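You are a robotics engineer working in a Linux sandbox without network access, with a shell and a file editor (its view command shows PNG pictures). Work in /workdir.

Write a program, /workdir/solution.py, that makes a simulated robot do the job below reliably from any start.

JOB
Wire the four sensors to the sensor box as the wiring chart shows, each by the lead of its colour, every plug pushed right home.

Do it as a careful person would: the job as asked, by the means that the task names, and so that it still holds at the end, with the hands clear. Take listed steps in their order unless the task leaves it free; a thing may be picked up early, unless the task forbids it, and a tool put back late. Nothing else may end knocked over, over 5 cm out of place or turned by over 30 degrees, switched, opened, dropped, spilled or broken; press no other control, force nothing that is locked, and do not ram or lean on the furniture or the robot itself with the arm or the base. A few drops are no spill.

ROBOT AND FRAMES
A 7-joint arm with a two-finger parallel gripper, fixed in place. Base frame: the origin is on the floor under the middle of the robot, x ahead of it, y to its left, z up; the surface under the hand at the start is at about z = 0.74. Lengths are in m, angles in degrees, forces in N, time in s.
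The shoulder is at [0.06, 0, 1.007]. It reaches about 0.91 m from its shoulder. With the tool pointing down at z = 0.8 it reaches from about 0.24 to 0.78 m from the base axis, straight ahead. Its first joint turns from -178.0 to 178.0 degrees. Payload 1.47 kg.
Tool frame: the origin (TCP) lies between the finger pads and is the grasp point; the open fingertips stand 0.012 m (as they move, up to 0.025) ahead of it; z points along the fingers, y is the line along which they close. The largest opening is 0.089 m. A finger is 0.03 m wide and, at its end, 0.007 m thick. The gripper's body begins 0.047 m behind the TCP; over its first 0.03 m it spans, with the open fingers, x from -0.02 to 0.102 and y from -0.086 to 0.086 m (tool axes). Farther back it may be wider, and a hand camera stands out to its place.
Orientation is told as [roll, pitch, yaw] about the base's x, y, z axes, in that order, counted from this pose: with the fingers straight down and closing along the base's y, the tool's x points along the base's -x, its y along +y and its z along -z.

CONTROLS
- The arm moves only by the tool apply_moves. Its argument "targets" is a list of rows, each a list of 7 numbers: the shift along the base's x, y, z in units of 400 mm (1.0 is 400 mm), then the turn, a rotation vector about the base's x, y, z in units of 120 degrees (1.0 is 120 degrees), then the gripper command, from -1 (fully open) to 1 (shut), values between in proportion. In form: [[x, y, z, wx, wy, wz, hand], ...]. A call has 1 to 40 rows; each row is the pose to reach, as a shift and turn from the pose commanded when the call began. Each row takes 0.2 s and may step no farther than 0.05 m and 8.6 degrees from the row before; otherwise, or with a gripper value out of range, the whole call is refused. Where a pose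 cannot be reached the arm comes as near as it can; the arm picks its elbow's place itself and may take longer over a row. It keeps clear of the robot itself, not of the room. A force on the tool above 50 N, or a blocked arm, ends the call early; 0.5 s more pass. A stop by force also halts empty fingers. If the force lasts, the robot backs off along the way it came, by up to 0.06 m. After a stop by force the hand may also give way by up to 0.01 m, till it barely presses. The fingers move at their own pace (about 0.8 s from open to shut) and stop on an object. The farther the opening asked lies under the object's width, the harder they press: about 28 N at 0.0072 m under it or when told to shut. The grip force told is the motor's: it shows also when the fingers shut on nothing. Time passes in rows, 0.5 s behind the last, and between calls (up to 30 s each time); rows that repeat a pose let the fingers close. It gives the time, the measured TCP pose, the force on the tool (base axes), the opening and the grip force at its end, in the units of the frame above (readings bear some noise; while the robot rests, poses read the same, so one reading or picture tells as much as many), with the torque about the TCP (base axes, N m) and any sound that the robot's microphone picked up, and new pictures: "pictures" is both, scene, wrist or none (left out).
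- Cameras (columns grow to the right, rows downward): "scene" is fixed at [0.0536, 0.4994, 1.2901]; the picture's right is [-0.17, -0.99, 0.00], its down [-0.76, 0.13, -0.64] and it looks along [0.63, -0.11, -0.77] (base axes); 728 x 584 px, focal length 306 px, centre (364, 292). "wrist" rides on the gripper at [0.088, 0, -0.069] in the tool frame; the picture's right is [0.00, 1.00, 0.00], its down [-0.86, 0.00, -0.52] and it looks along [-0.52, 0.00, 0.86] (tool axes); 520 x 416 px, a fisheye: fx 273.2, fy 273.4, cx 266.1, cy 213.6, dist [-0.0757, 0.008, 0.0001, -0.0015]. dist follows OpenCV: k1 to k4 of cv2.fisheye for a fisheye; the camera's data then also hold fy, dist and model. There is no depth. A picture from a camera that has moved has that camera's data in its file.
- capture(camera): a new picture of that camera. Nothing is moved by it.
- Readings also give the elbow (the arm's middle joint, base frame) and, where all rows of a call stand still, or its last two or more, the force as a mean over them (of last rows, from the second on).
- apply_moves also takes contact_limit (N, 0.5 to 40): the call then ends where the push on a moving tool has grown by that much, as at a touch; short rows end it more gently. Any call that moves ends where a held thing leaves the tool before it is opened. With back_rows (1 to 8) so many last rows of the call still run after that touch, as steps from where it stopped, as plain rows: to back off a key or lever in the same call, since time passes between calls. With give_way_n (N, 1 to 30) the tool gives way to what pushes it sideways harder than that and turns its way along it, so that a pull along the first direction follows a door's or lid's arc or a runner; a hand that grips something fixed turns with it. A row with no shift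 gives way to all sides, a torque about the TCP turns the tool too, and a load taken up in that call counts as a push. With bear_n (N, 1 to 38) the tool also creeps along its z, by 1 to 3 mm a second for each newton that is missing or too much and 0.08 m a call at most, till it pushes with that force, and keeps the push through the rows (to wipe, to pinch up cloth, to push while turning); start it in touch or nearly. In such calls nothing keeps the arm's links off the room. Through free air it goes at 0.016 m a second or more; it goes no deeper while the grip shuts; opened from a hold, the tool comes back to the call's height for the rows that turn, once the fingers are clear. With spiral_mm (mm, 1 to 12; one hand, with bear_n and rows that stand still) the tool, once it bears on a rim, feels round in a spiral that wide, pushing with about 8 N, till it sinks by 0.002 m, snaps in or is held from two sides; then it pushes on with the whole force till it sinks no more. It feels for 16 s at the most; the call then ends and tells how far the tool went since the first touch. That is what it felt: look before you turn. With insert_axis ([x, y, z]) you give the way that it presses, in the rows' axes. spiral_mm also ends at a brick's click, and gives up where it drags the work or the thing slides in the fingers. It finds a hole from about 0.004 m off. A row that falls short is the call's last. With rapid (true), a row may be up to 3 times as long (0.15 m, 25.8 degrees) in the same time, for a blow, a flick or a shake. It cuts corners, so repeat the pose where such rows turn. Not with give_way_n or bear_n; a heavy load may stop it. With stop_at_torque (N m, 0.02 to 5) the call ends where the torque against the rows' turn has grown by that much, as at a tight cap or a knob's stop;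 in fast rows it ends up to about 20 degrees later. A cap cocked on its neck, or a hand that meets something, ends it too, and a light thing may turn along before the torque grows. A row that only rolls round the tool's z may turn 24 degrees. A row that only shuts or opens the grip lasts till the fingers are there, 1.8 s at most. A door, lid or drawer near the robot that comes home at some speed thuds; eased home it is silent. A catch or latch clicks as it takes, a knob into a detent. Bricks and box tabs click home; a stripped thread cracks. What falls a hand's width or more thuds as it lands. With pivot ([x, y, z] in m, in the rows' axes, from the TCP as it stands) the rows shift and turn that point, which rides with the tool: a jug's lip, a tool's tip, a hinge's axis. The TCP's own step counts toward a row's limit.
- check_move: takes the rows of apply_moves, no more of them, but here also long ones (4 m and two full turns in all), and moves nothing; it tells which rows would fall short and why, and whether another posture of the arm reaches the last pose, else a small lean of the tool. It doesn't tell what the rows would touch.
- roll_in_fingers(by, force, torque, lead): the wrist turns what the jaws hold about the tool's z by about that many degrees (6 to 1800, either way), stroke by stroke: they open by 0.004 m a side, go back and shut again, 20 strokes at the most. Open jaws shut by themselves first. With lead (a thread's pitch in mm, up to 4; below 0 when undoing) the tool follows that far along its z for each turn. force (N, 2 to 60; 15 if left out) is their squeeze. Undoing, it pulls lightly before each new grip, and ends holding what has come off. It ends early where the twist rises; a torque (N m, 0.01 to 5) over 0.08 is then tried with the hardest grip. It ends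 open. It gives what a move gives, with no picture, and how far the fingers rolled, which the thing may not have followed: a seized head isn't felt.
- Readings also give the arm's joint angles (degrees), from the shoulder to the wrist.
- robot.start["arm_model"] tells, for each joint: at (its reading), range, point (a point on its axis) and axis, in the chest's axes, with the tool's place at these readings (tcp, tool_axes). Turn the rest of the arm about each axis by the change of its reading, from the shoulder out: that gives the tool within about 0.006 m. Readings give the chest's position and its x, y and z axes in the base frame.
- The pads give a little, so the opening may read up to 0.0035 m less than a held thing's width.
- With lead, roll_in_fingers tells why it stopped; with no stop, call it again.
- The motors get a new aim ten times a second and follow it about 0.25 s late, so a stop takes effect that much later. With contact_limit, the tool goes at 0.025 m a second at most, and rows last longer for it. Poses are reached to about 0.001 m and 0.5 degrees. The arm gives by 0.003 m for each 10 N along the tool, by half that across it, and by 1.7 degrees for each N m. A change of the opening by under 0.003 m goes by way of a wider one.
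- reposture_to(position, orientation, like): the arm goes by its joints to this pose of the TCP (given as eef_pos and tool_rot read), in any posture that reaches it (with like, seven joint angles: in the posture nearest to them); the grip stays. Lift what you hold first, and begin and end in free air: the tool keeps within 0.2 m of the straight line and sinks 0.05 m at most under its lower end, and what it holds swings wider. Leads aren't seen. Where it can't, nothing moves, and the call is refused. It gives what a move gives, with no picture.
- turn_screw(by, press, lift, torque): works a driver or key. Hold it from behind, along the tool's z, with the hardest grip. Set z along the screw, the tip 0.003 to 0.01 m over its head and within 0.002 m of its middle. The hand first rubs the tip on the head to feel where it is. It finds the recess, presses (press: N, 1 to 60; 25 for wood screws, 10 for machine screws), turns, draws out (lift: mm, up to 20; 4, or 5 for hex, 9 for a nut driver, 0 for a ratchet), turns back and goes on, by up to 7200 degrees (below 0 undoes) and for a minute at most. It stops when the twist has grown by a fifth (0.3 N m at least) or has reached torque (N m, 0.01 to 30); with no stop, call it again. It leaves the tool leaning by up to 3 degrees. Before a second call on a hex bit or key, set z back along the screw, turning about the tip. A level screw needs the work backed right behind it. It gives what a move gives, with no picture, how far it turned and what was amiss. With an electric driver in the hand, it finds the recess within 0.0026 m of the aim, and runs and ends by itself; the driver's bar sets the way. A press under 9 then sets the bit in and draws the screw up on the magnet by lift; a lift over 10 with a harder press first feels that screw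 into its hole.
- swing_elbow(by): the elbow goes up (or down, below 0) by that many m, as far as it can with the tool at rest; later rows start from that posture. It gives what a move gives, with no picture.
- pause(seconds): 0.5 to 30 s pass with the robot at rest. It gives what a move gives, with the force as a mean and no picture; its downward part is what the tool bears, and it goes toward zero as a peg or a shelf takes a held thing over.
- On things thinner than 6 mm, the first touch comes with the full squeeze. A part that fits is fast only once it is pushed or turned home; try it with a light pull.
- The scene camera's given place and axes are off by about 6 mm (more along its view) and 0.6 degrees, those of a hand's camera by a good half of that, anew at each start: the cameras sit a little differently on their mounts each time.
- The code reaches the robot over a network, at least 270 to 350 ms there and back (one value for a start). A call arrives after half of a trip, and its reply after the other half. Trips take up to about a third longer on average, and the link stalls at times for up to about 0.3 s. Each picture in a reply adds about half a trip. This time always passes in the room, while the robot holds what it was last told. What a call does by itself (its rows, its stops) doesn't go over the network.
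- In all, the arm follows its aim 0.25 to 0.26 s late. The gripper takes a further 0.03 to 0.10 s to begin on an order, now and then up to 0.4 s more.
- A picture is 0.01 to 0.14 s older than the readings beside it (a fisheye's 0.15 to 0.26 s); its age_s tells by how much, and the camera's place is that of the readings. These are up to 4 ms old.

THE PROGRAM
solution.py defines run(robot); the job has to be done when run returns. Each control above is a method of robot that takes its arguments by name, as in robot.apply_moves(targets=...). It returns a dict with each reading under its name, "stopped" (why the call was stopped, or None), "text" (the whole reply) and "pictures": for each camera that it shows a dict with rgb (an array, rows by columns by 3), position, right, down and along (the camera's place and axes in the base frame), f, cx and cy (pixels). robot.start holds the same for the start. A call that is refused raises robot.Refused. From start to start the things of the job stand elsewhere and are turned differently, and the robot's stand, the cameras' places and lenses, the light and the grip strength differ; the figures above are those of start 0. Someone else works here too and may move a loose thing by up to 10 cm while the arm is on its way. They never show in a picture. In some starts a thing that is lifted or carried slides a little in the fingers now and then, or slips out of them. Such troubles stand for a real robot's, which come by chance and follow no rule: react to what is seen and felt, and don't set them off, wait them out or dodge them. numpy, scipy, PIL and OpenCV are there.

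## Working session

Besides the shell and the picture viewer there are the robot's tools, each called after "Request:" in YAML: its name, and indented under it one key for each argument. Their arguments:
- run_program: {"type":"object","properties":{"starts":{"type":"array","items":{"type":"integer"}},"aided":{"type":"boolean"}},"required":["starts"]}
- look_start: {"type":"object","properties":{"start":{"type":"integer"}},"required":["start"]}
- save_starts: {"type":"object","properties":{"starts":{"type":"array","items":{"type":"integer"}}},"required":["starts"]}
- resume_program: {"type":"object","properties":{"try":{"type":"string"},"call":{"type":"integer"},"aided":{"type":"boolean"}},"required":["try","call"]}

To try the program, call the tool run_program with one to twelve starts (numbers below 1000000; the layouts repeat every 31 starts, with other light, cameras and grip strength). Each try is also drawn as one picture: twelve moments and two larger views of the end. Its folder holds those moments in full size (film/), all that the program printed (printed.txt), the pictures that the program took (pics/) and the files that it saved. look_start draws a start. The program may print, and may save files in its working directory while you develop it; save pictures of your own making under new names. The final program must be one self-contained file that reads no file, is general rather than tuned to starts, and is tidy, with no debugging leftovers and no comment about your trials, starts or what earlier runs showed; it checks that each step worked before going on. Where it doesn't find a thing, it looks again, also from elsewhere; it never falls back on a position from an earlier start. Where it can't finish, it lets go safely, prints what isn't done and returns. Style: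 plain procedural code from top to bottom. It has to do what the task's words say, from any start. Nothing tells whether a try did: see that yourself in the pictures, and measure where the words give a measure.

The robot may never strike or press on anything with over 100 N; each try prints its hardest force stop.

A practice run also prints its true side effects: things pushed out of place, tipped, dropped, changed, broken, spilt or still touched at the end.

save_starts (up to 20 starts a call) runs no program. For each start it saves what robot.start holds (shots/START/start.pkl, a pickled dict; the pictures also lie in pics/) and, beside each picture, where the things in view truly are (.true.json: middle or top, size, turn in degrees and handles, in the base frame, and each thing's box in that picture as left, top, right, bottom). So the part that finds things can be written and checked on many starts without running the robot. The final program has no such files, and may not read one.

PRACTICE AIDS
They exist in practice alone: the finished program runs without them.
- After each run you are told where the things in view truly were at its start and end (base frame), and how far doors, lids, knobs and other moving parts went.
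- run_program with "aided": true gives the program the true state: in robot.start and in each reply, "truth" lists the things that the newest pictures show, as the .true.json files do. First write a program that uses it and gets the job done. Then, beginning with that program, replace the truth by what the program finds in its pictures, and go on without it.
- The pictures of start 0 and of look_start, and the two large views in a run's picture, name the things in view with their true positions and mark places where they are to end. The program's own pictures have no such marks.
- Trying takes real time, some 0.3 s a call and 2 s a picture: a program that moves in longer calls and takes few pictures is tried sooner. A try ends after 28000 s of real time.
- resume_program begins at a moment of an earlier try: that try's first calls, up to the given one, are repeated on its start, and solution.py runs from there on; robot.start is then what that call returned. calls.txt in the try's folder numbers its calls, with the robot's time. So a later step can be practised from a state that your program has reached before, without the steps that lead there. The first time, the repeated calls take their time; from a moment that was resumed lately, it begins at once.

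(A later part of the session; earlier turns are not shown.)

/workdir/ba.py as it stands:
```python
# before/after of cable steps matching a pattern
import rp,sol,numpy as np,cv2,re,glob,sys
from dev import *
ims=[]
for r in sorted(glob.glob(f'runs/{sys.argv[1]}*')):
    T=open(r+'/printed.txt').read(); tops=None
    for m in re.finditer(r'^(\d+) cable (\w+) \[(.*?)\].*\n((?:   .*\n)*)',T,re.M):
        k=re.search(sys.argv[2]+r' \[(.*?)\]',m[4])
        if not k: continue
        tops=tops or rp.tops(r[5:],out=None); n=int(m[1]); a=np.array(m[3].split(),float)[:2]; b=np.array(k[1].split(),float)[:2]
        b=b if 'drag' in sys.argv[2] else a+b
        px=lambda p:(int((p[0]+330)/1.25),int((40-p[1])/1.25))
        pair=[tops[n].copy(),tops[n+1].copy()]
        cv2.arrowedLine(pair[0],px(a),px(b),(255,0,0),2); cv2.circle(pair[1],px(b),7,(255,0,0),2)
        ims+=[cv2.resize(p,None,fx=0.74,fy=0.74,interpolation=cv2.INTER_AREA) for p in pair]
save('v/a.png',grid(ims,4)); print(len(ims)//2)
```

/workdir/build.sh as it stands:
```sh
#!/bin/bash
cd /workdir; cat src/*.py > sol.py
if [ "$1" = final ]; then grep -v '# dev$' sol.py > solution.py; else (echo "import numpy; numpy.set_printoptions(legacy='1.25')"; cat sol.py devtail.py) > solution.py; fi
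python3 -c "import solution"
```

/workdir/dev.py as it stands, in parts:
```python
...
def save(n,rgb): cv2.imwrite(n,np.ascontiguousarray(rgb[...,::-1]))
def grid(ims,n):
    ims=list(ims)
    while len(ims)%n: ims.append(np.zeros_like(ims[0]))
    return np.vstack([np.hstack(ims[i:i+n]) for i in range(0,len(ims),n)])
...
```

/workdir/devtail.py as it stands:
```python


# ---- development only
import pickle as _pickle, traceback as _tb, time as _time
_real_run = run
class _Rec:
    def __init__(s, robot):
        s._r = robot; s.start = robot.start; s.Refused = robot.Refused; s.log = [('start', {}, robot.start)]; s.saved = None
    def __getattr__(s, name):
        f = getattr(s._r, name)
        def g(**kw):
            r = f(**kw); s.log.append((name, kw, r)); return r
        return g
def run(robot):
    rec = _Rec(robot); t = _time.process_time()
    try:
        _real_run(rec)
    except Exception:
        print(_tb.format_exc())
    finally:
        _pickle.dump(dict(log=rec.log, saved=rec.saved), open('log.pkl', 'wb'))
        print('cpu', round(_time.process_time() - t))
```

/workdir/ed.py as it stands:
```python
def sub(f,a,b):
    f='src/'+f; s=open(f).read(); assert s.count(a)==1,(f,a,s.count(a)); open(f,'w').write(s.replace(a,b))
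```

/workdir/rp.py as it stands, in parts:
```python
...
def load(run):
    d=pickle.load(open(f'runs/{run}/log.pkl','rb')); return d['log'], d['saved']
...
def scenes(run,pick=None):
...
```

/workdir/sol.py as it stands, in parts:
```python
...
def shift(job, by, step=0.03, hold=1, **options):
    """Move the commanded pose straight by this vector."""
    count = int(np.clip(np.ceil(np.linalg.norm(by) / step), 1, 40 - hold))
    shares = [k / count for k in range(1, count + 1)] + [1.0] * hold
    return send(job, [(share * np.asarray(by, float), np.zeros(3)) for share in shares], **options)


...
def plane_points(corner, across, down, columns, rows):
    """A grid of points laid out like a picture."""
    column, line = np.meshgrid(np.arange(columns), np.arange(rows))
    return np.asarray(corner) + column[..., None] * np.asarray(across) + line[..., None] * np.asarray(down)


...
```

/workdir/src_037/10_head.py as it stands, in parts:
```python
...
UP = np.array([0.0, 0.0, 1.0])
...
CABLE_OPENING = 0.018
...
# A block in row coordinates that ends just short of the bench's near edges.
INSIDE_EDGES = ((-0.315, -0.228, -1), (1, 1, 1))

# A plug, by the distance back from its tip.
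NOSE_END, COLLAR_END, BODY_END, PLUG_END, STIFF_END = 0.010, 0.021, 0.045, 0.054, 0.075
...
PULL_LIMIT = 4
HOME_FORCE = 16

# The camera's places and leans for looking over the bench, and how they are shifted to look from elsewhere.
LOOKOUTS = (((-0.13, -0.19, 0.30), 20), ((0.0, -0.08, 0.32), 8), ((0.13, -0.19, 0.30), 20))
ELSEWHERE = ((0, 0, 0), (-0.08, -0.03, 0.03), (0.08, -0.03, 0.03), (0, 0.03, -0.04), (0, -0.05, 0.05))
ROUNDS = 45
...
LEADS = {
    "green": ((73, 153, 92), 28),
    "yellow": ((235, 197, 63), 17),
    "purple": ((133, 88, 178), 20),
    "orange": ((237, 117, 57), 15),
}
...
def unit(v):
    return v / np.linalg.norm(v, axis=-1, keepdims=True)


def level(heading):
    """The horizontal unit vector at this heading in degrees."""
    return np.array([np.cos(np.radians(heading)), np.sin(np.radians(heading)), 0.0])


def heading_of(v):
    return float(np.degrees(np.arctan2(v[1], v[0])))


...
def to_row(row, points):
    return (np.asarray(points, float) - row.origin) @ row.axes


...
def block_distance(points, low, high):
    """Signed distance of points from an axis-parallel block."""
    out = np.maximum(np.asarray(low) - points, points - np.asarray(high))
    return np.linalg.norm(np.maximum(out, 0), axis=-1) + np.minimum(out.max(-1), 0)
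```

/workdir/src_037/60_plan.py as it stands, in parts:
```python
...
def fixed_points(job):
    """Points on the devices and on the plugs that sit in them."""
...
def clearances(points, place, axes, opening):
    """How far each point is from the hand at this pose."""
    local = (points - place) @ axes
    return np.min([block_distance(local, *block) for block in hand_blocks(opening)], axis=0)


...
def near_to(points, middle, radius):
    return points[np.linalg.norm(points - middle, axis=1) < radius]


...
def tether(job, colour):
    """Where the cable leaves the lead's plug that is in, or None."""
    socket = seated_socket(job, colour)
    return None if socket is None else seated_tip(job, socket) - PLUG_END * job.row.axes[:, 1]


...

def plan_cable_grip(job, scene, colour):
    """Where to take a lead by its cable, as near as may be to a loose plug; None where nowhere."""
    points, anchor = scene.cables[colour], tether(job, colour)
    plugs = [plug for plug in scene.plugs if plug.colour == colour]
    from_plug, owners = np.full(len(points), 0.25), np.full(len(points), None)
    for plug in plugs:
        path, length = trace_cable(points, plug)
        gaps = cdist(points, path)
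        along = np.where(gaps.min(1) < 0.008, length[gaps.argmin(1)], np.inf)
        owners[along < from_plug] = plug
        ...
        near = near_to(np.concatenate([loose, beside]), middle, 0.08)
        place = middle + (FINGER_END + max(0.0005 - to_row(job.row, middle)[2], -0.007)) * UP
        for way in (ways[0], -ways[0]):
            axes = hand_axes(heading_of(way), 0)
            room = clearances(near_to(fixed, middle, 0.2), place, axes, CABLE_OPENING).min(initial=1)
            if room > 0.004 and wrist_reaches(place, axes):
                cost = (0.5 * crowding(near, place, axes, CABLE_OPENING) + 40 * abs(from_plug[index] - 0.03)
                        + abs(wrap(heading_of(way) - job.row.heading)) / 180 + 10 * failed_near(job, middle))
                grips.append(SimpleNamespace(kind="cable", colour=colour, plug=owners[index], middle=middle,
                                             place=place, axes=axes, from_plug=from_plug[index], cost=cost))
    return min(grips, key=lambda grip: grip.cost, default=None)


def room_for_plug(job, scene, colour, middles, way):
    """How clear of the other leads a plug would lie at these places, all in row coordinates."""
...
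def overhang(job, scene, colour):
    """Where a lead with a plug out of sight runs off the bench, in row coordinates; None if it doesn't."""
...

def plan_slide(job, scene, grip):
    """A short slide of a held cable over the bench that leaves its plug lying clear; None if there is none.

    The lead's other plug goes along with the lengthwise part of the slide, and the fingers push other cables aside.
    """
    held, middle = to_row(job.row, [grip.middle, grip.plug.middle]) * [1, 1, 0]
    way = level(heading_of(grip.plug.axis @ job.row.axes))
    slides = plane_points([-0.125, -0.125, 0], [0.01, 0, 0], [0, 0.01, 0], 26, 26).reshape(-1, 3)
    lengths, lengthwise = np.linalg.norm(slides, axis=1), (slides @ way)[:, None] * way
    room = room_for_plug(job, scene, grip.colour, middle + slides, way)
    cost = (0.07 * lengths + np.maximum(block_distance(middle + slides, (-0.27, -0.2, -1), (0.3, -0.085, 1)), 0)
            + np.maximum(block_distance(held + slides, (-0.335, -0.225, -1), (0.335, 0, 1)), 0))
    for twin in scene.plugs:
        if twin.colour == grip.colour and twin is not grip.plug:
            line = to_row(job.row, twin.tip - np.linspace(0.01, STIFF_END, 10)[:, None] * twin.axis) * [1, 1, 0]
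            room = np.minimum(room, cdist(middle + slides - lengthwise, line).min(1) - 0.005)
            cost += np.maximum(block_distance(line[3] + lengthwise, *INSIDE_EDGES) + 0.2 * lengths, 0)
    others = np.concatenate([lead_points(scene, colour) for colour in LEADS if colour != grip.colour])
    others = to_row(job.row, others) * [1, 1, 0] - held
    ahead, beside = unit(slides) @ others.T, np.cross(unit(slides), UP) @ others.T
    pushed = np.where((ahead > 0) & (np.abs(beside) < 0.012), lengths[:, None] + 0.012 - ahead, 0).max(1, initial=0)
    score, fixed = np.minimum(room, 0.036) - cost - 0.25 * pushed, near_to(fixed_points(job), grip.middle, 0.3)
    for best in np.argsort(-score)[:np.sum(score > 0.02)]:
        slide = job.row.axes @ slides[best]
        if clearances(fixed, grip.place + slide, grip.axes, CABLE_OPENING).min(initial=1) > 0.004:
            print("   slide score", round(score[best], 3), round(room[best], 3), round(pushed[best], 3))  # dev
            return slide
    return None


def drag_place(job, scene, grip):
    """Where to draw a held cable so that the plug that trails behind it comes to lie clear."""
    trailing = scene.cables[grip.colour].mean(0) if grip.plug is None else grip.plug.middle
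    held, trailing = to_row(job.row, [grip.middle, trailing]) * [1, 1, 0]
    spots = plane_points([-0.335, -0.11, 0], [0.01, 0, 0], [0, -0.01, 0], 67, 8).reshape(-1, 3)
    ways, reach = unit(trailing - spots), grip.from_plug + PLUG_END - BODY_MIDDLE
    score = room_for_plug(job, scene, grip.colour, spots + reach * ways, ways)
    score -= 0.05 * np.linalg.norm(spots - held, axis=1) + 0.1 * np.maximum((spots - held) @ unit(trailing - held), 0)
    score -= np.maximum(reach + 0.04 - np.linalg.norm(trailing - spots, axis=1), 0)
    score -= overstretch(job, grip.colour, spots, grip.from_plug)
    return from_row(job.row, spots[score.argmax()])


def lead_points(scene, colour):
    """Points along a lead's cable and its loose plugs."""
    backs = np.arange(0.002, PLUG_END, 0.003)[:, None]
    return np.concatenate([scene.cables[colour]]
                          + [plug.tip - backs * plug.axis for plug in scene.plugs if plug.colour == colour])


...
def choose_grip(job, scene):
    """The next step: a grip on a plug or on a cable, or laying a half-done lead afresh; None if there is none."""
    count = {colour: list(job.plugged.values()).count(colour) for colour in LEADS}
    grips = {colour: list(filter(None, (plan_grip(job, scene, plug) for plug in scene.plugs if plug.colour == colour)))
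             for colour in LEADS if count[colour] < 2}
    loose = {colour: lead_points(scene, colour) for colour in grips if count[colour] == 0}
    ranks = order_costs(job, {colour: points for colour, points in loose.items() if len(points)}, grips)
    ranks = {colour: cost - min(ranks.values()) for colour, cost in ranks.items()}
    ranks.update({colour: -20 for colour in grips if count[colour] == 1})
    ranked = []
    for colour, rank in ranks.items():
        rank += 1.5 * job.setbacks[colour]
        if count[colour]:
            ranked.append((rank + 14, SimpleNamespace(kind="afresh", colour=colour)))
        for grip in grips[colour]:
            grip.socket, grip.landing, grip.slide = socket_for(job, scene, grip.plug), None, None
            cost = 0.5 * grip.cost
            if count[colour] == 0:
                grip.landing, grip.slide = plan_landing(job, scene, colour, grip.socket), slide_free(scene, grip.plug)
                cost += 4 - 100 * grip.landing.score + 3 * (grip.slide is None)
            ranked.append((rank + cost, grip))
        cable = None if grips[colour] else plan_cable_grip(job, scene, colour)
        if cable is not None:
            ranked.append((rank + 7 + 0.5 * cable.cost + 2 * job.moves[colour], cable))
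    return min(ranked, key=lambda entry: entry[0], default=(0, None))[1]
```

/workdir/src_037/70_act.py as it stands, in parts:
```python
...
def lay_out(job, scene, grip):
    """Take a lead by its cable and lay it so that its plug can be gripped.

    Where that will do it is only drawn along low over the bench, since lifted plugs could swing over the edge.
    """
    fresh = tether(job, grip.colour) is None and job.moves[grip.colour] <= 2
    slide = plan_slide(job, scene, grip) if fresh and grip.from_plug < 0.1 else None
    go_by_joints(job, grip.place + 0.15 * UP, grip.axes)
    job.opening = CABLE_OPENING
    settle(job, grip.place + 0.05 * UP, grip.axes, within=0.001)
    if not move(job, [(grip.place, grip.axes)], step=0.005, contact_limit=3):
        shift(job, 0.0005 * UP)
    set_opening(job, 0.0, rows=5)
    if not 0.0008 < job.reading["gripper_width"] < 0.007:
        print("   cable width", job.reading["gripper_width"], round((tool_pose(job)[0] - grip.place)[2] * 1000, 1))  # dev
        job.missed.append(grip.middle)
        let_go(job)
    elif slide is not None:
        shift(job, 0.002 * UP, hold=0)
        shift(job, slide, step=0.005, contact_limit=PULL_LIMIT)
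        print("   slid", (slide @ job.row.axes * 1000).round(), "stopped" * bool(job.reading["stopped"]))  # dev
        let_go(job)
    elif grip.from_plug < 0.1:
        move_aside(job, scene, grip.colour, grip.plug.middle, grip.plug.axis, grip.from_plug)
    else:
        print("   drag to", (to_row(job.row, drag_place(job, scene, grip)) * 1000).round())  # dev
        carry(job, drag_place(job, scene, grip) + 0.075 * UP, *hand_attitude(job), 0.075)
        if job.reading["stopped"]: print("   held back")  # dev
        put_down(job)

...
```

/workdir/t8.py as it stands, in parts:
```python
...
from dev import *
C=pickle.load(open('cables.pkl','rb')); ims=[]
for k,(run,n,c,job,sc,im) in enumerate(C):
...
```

View /workdir/v/a.png

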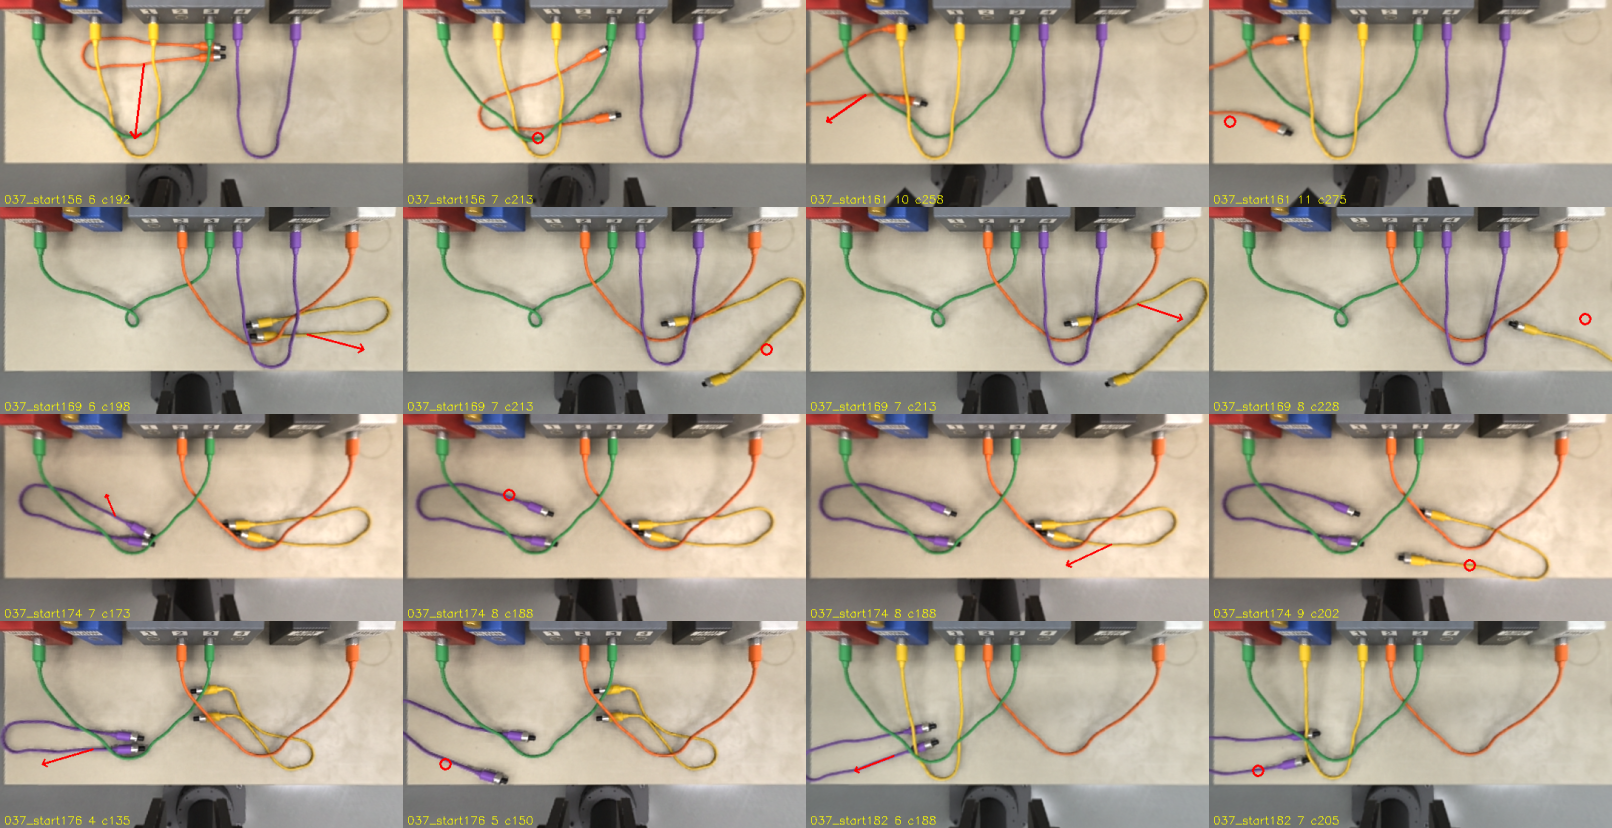

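```bash
cd /workdir; python3 - <<'E'
from ed import sub
s=open('src/60_plan.py').read()
a=s.index('def plan_slide('); b=s.index('def drag_place(')
s=s[:a]+'''def best_slide(job, scene, grip):
    """How well a short slide of a held cable over the bench can leave its plug lying clear, and that slide.

    The lead's other plug may go along with the lengthwise part of the slide. Where it stays behind, the held plug
    swings away from it. The fingers push other cables aside.
    """
    held, middle = to_row(job.row, [grip.middle, grip.plug.middle]) * [1, 1, 0]
    way, own = level(heading_of(grip.plug.axis @ job.row.axes)), to_row(job.row, scene.cables[grip.colour])
    outward = np.cross(way, UP) * np.sign((held - own.mean(0)) @ np.cross(way, UP))
    slides = plane_points([-0.125, -0.125, 0], [0.01, 0, 0], [0, 0.01, 0], 26, 26).reshape(-1, 3)
    lengths, lengthwise = np.linalg.norm(slides, axis=1), (slides @ way)[:, None]
    swing = SWING_PER_METRE * np.maximum(-lengthwise, 0) * np.linalg.norm(middle - held) * outward
    room = room_for_plug(job, scene, grip.colour, middle + slides + swing / 2, way)
    cost = (0.07 * lengths + np.maximum(block_distance(held + slides, (-0.335, -0.225, -1), (0.335, 0, 1)), 0)
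            + 0.3 * np.maximum(own[:, 0].max() + slides[:, 0] - CLEAR_TO_THE_RIGHT, 0))
    for spots in (middle + slides, middle + slides + swing):
        cost += np.maximum(block_distance(spots, (-0.27, -0.205, -1), (0.3, -0.08, 1)), 0)
    for twin in scene.plugs:
        if twin.colour == grip.colour and twin is not grip.plug:
            line = to_row(job.row, twin.tip - np.linspace(0.01, STIFF_END, 10)[:, None] * twin.axis) * [1, 1, 0]
            room = np.minimum(room, cdist(middle + slides - lengthwise * way, line).min(1) - 0.005)
            cost += np.maximum(block_distance(line[3] + lengthwise * way, *INSIDE_EDGES) + 0.2 * lengths, 0)
    others = np.concatenate([lead_points(scene, colour) for colour in LEADS if colour != grip.colour])
    others = to_row(job.row, others) * [1, 1, 0] - held
    ahead, beside = unit(slides) @ others.T, np.cross(unit(slides), UP) @ others.T
    pushed = np.where((ahead > 0) & (np.abs(beside) < 0.012), lengths[:, None] + 0.012 - ahead, 0).max(1, initial=0)
    score, fixed = np.minimum(room, 0.036) - cost - 0.25 * pushed, near_to(fixed_points(job), grip.middle, 0.3)
    for best in np.argsort(-score)[:np.sum(score > 0)]:
        slide = job.row.axes @ slides[best]
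        if clearances(fixed, grip.place + slide, grip.axes, CABLE_OPENING).min(initial=1) > 0.004:
            return score[best], slide
    return 0, None


def plan_cable_grip(job, scene, colour):
    """The best grip on a lead's cable, with the slide that frees a plug if there is one; None if there is no grip."""
    grips = sorted(cable_grips(job, scene, colour), key=lambda grip: grip.cost)
    if tether(job, colour) is None and overhang(job, scene, colour) is None and job.moves[colour] < 2:
        spread = {(id(grip.plug), grip.from_plug // 0.02): grip for grip in grips[::-1] if grip.from_plug < 0.1}
        slides = [(*best_slide(job, scene, grip), grip) for grip in spread.values()]
        slides = [(score - 0.002 * grip.cost, slide, grip) for score, slide, grip in slides]
        score, slide, grip = max(slides, key=lambda entry: entry[0], default=(0, None, None))
        if score > 0.018:
            return SimpleNamespace(**{**vars(grip), "slide": slide, "score": score})  # dev
            return SimpleNamespace(**{**vars(grip), "slide": slide})
    return grips[0] if grips else None


'''+s[b:]
open('src/60_plan.py','w').write(s)
sub('60_plan.py','''def plan_cable_grip(job, scene, colour):
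    """Where to take a lead by its cable, as near as may be to a loose plug; None where nowhere."""''','''def cable_grips(job, scene, colour):
    """The ways to take a lead by its cable; those near a loose plug cost less."""''')
sub('60_plan.py','''                grips.append(SimpleNamespace(kind="cable", colour=colour, plug=owners[index], middle=middle,
                                             place=place, axes=axes, from_plug=from_plug[index], cost=cost))
    return min(grips, key=lambda grip: grip.cost, default=None)
''','''                grips.append(SimpleNamespace(kind="cable", colour=colour, plug=owners[index], middle=middle, slide=None,
                                             place=place, axes=axes, from_plug=from_plug[index], cost=cost))
    return grips
''')
sub('60_plan.py','''        rank += 1.5 * job.setbacks[colour]
''','''        rank += 1.5 * job.setbacks[colour] - 15 * (count[colour] == 0 and overhang(job, scene, colour) is not None)
''')
sub('10_head.py','''INSIDE_EDGES = ((-0.315, -0.228, -1), (1, 1, 1))
''','''INSIDE_EDGES = ((-0.315, -0.228, -1), (1, 1, 1))
CLEAR_TO_THE_RIGHT = 0.37
''')
sub('10_head.py','''HOME_FORCE = 16
''','''HOME_FORCE = 16

# A strand that is slid backward turns by up to so many radians a metre when it is let go.
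SWING_PER_METRE = 8
''')
sub('70_act.py','''    fresh = tether(job, grip.colour) is None and job.moves[grip.colour] <= 2
    slide = plan_slide(job, scene, grip) if fresh and grip.from_plug < 0.1 else None
''','')
sub('70_act.py','''    elif slide is not None:
        shift(job, 0.002 * UP, hold=0)
        shift(job, slide, step=0.005, contact_limit=PULL_LIMIT)
        print("   slid", (slide @ job.row.axes * 1000).round(), "stopped" * bool(job.reading["stopped"]))  # dev
''','''    elif grip.slide is not None:
        shift(job, 0.002 * UP, hold=0)
        shift(job, grip.slide, step=0.005, contact_limit=PULL_LIMIT)
        print("   slid", (grip.slide @ job.row.axes * 1000).round(), round(grip.score, 3), "stopped" * bool(job.reading["stopped"]))  # dev
''')
E
./build.sh
cat > addc.py <<'E'
import rp,sol,pickle,re,glob,sys
C=pickle.load(open('cables.pkl','rb'))
for r in sorted(glob.glob(f'runs/{sys.argv[1]}*')):
    T=open(r+'/printed.txt').read(); M={int(m[1]):m[2] for m in re.finditer(r'^(\d+) cable (\w+)',T,re.M)}
    if not M: continue
    tops=rp.tops(r[5:],out=None)
    for n,job,sc in rp.scenes(r[5:],list(M)):
        if sol.tether(job,M[n]) is None:
            sc.views=None; C.append((r[5:],n,M[n],job,sc,tops[n]))
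pickle.dump(C,open('cables.pkl','wb')); print(len(C))
E
python3 addc.py 037
cat > t9.py <<'E'
import pickle,cv2,sol,numpy as np,sys,time
from dev import *
C=pickle.load(open('cables.pkl','rb')); ims=[]; none=[]; t0=time.process_time()
for k in eval(sys.argv[1]):
    run,n,c,job,sc,im=C[k]
    im=im.copy(); g=sol.plan_cable_grip(job,sc,c)
    px=lambda P:(lambda p:(int((p[0]+.33)/.00125),int((.04-p[1])/.00125)))(sol.to_row(job.row,P))
    if g is None or g.slide is None: none.append(k); continue
    t=g.slide; cv2.circle(im,px(g.middle),9,(255,0,0),2); cv2.line(im,px(g.middle),px(g.middle+t),(255,0,0),2)
    cv2.arrowedLine(im,px(g.plug.tip+t-0.054*g.plug.axis),px(g.plug.tip+t),(0,0,0),3)
    cv2.putText(im,f'{k} {c} {g.score:.3f} {g.cost:.1f}',(200,270),0,0.7,(255,255,255),2); ims.append(cv2.resize(im,None,fx=0.72,fy=0.72,interpolation=cv2.INTER_AREA))
save('v/a.png',grid(ims,4)); print(len(ims),none,time.process_time()-t0)
E
python3 t9.py "range(len(C))"
```

```text
67
21 [0, 2, 3, 4, 5, 6, 7, 8, 9, 11, 12, 13, 16, 18, 19, 20, 22, 23, 24, 27, 28, 31, 34, 36, 37, 38, 40, 41, 42, 43, 44, 45, 47, 48, 49, 50, 51, 52, 53, 56, 57, 60, 61, 63, 64, 65] 84.474628135
```

View /workdir/v/a.png

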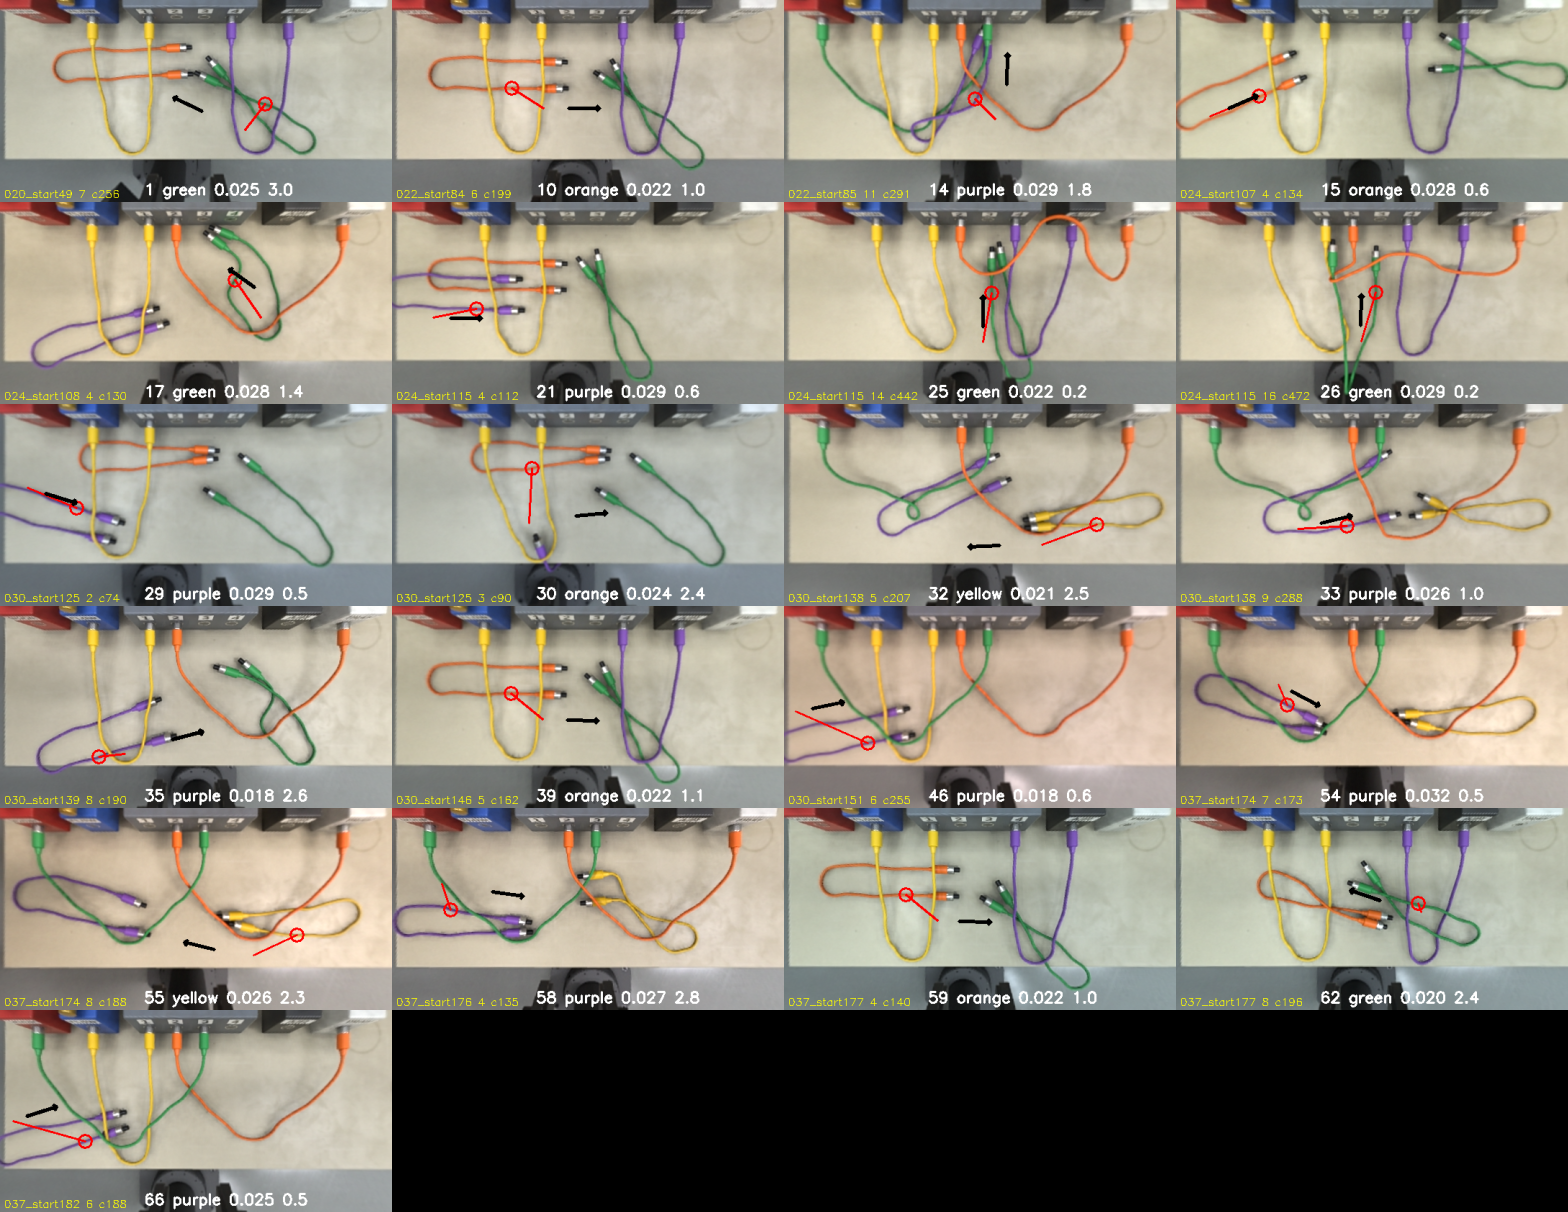

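```bash
cd /workdir; python3 ba.py 037 "(?:aside|drag to)XX" >/dev/null 2>&1; sed -i "s/b=b if 'drag' in sys.argv\[2\] else a+b/b=b if 'drag' in k[0] else a+b/" ba.py; python3 ba.py 037 "(?:aside|drag to)"
```

```text
20
```

View /workdir/v/a.png

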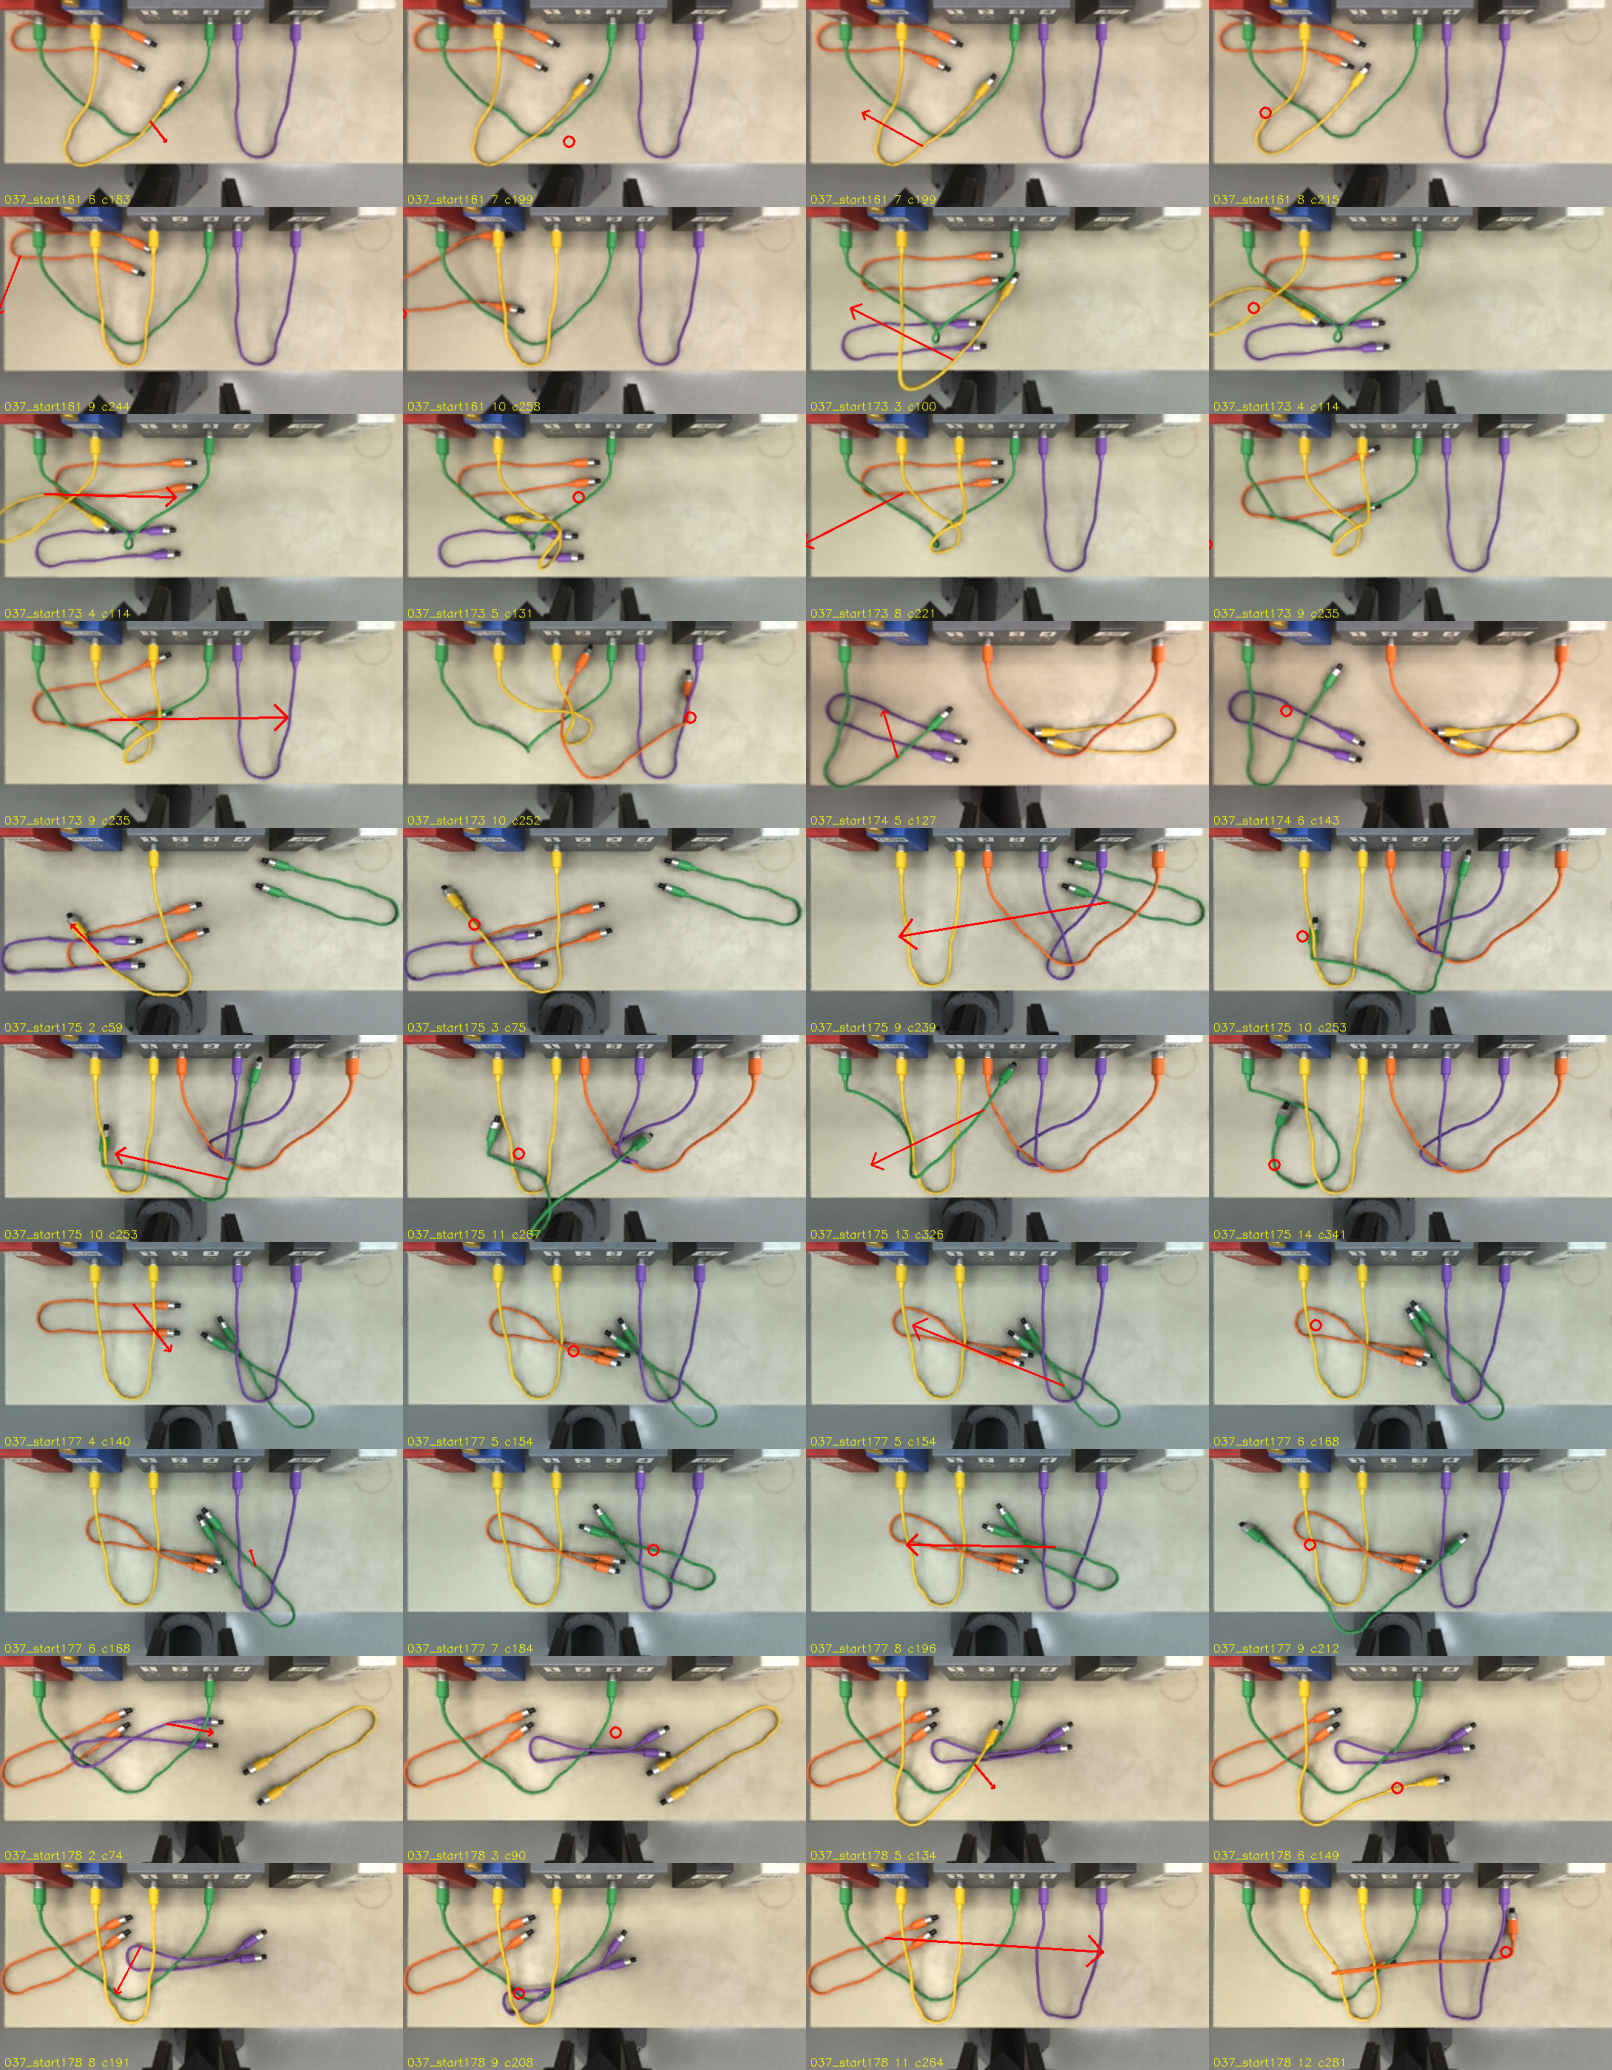

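```bash
cd /workdir; ./build.sh; cp -r src src_038
```

```text
(no output)
```

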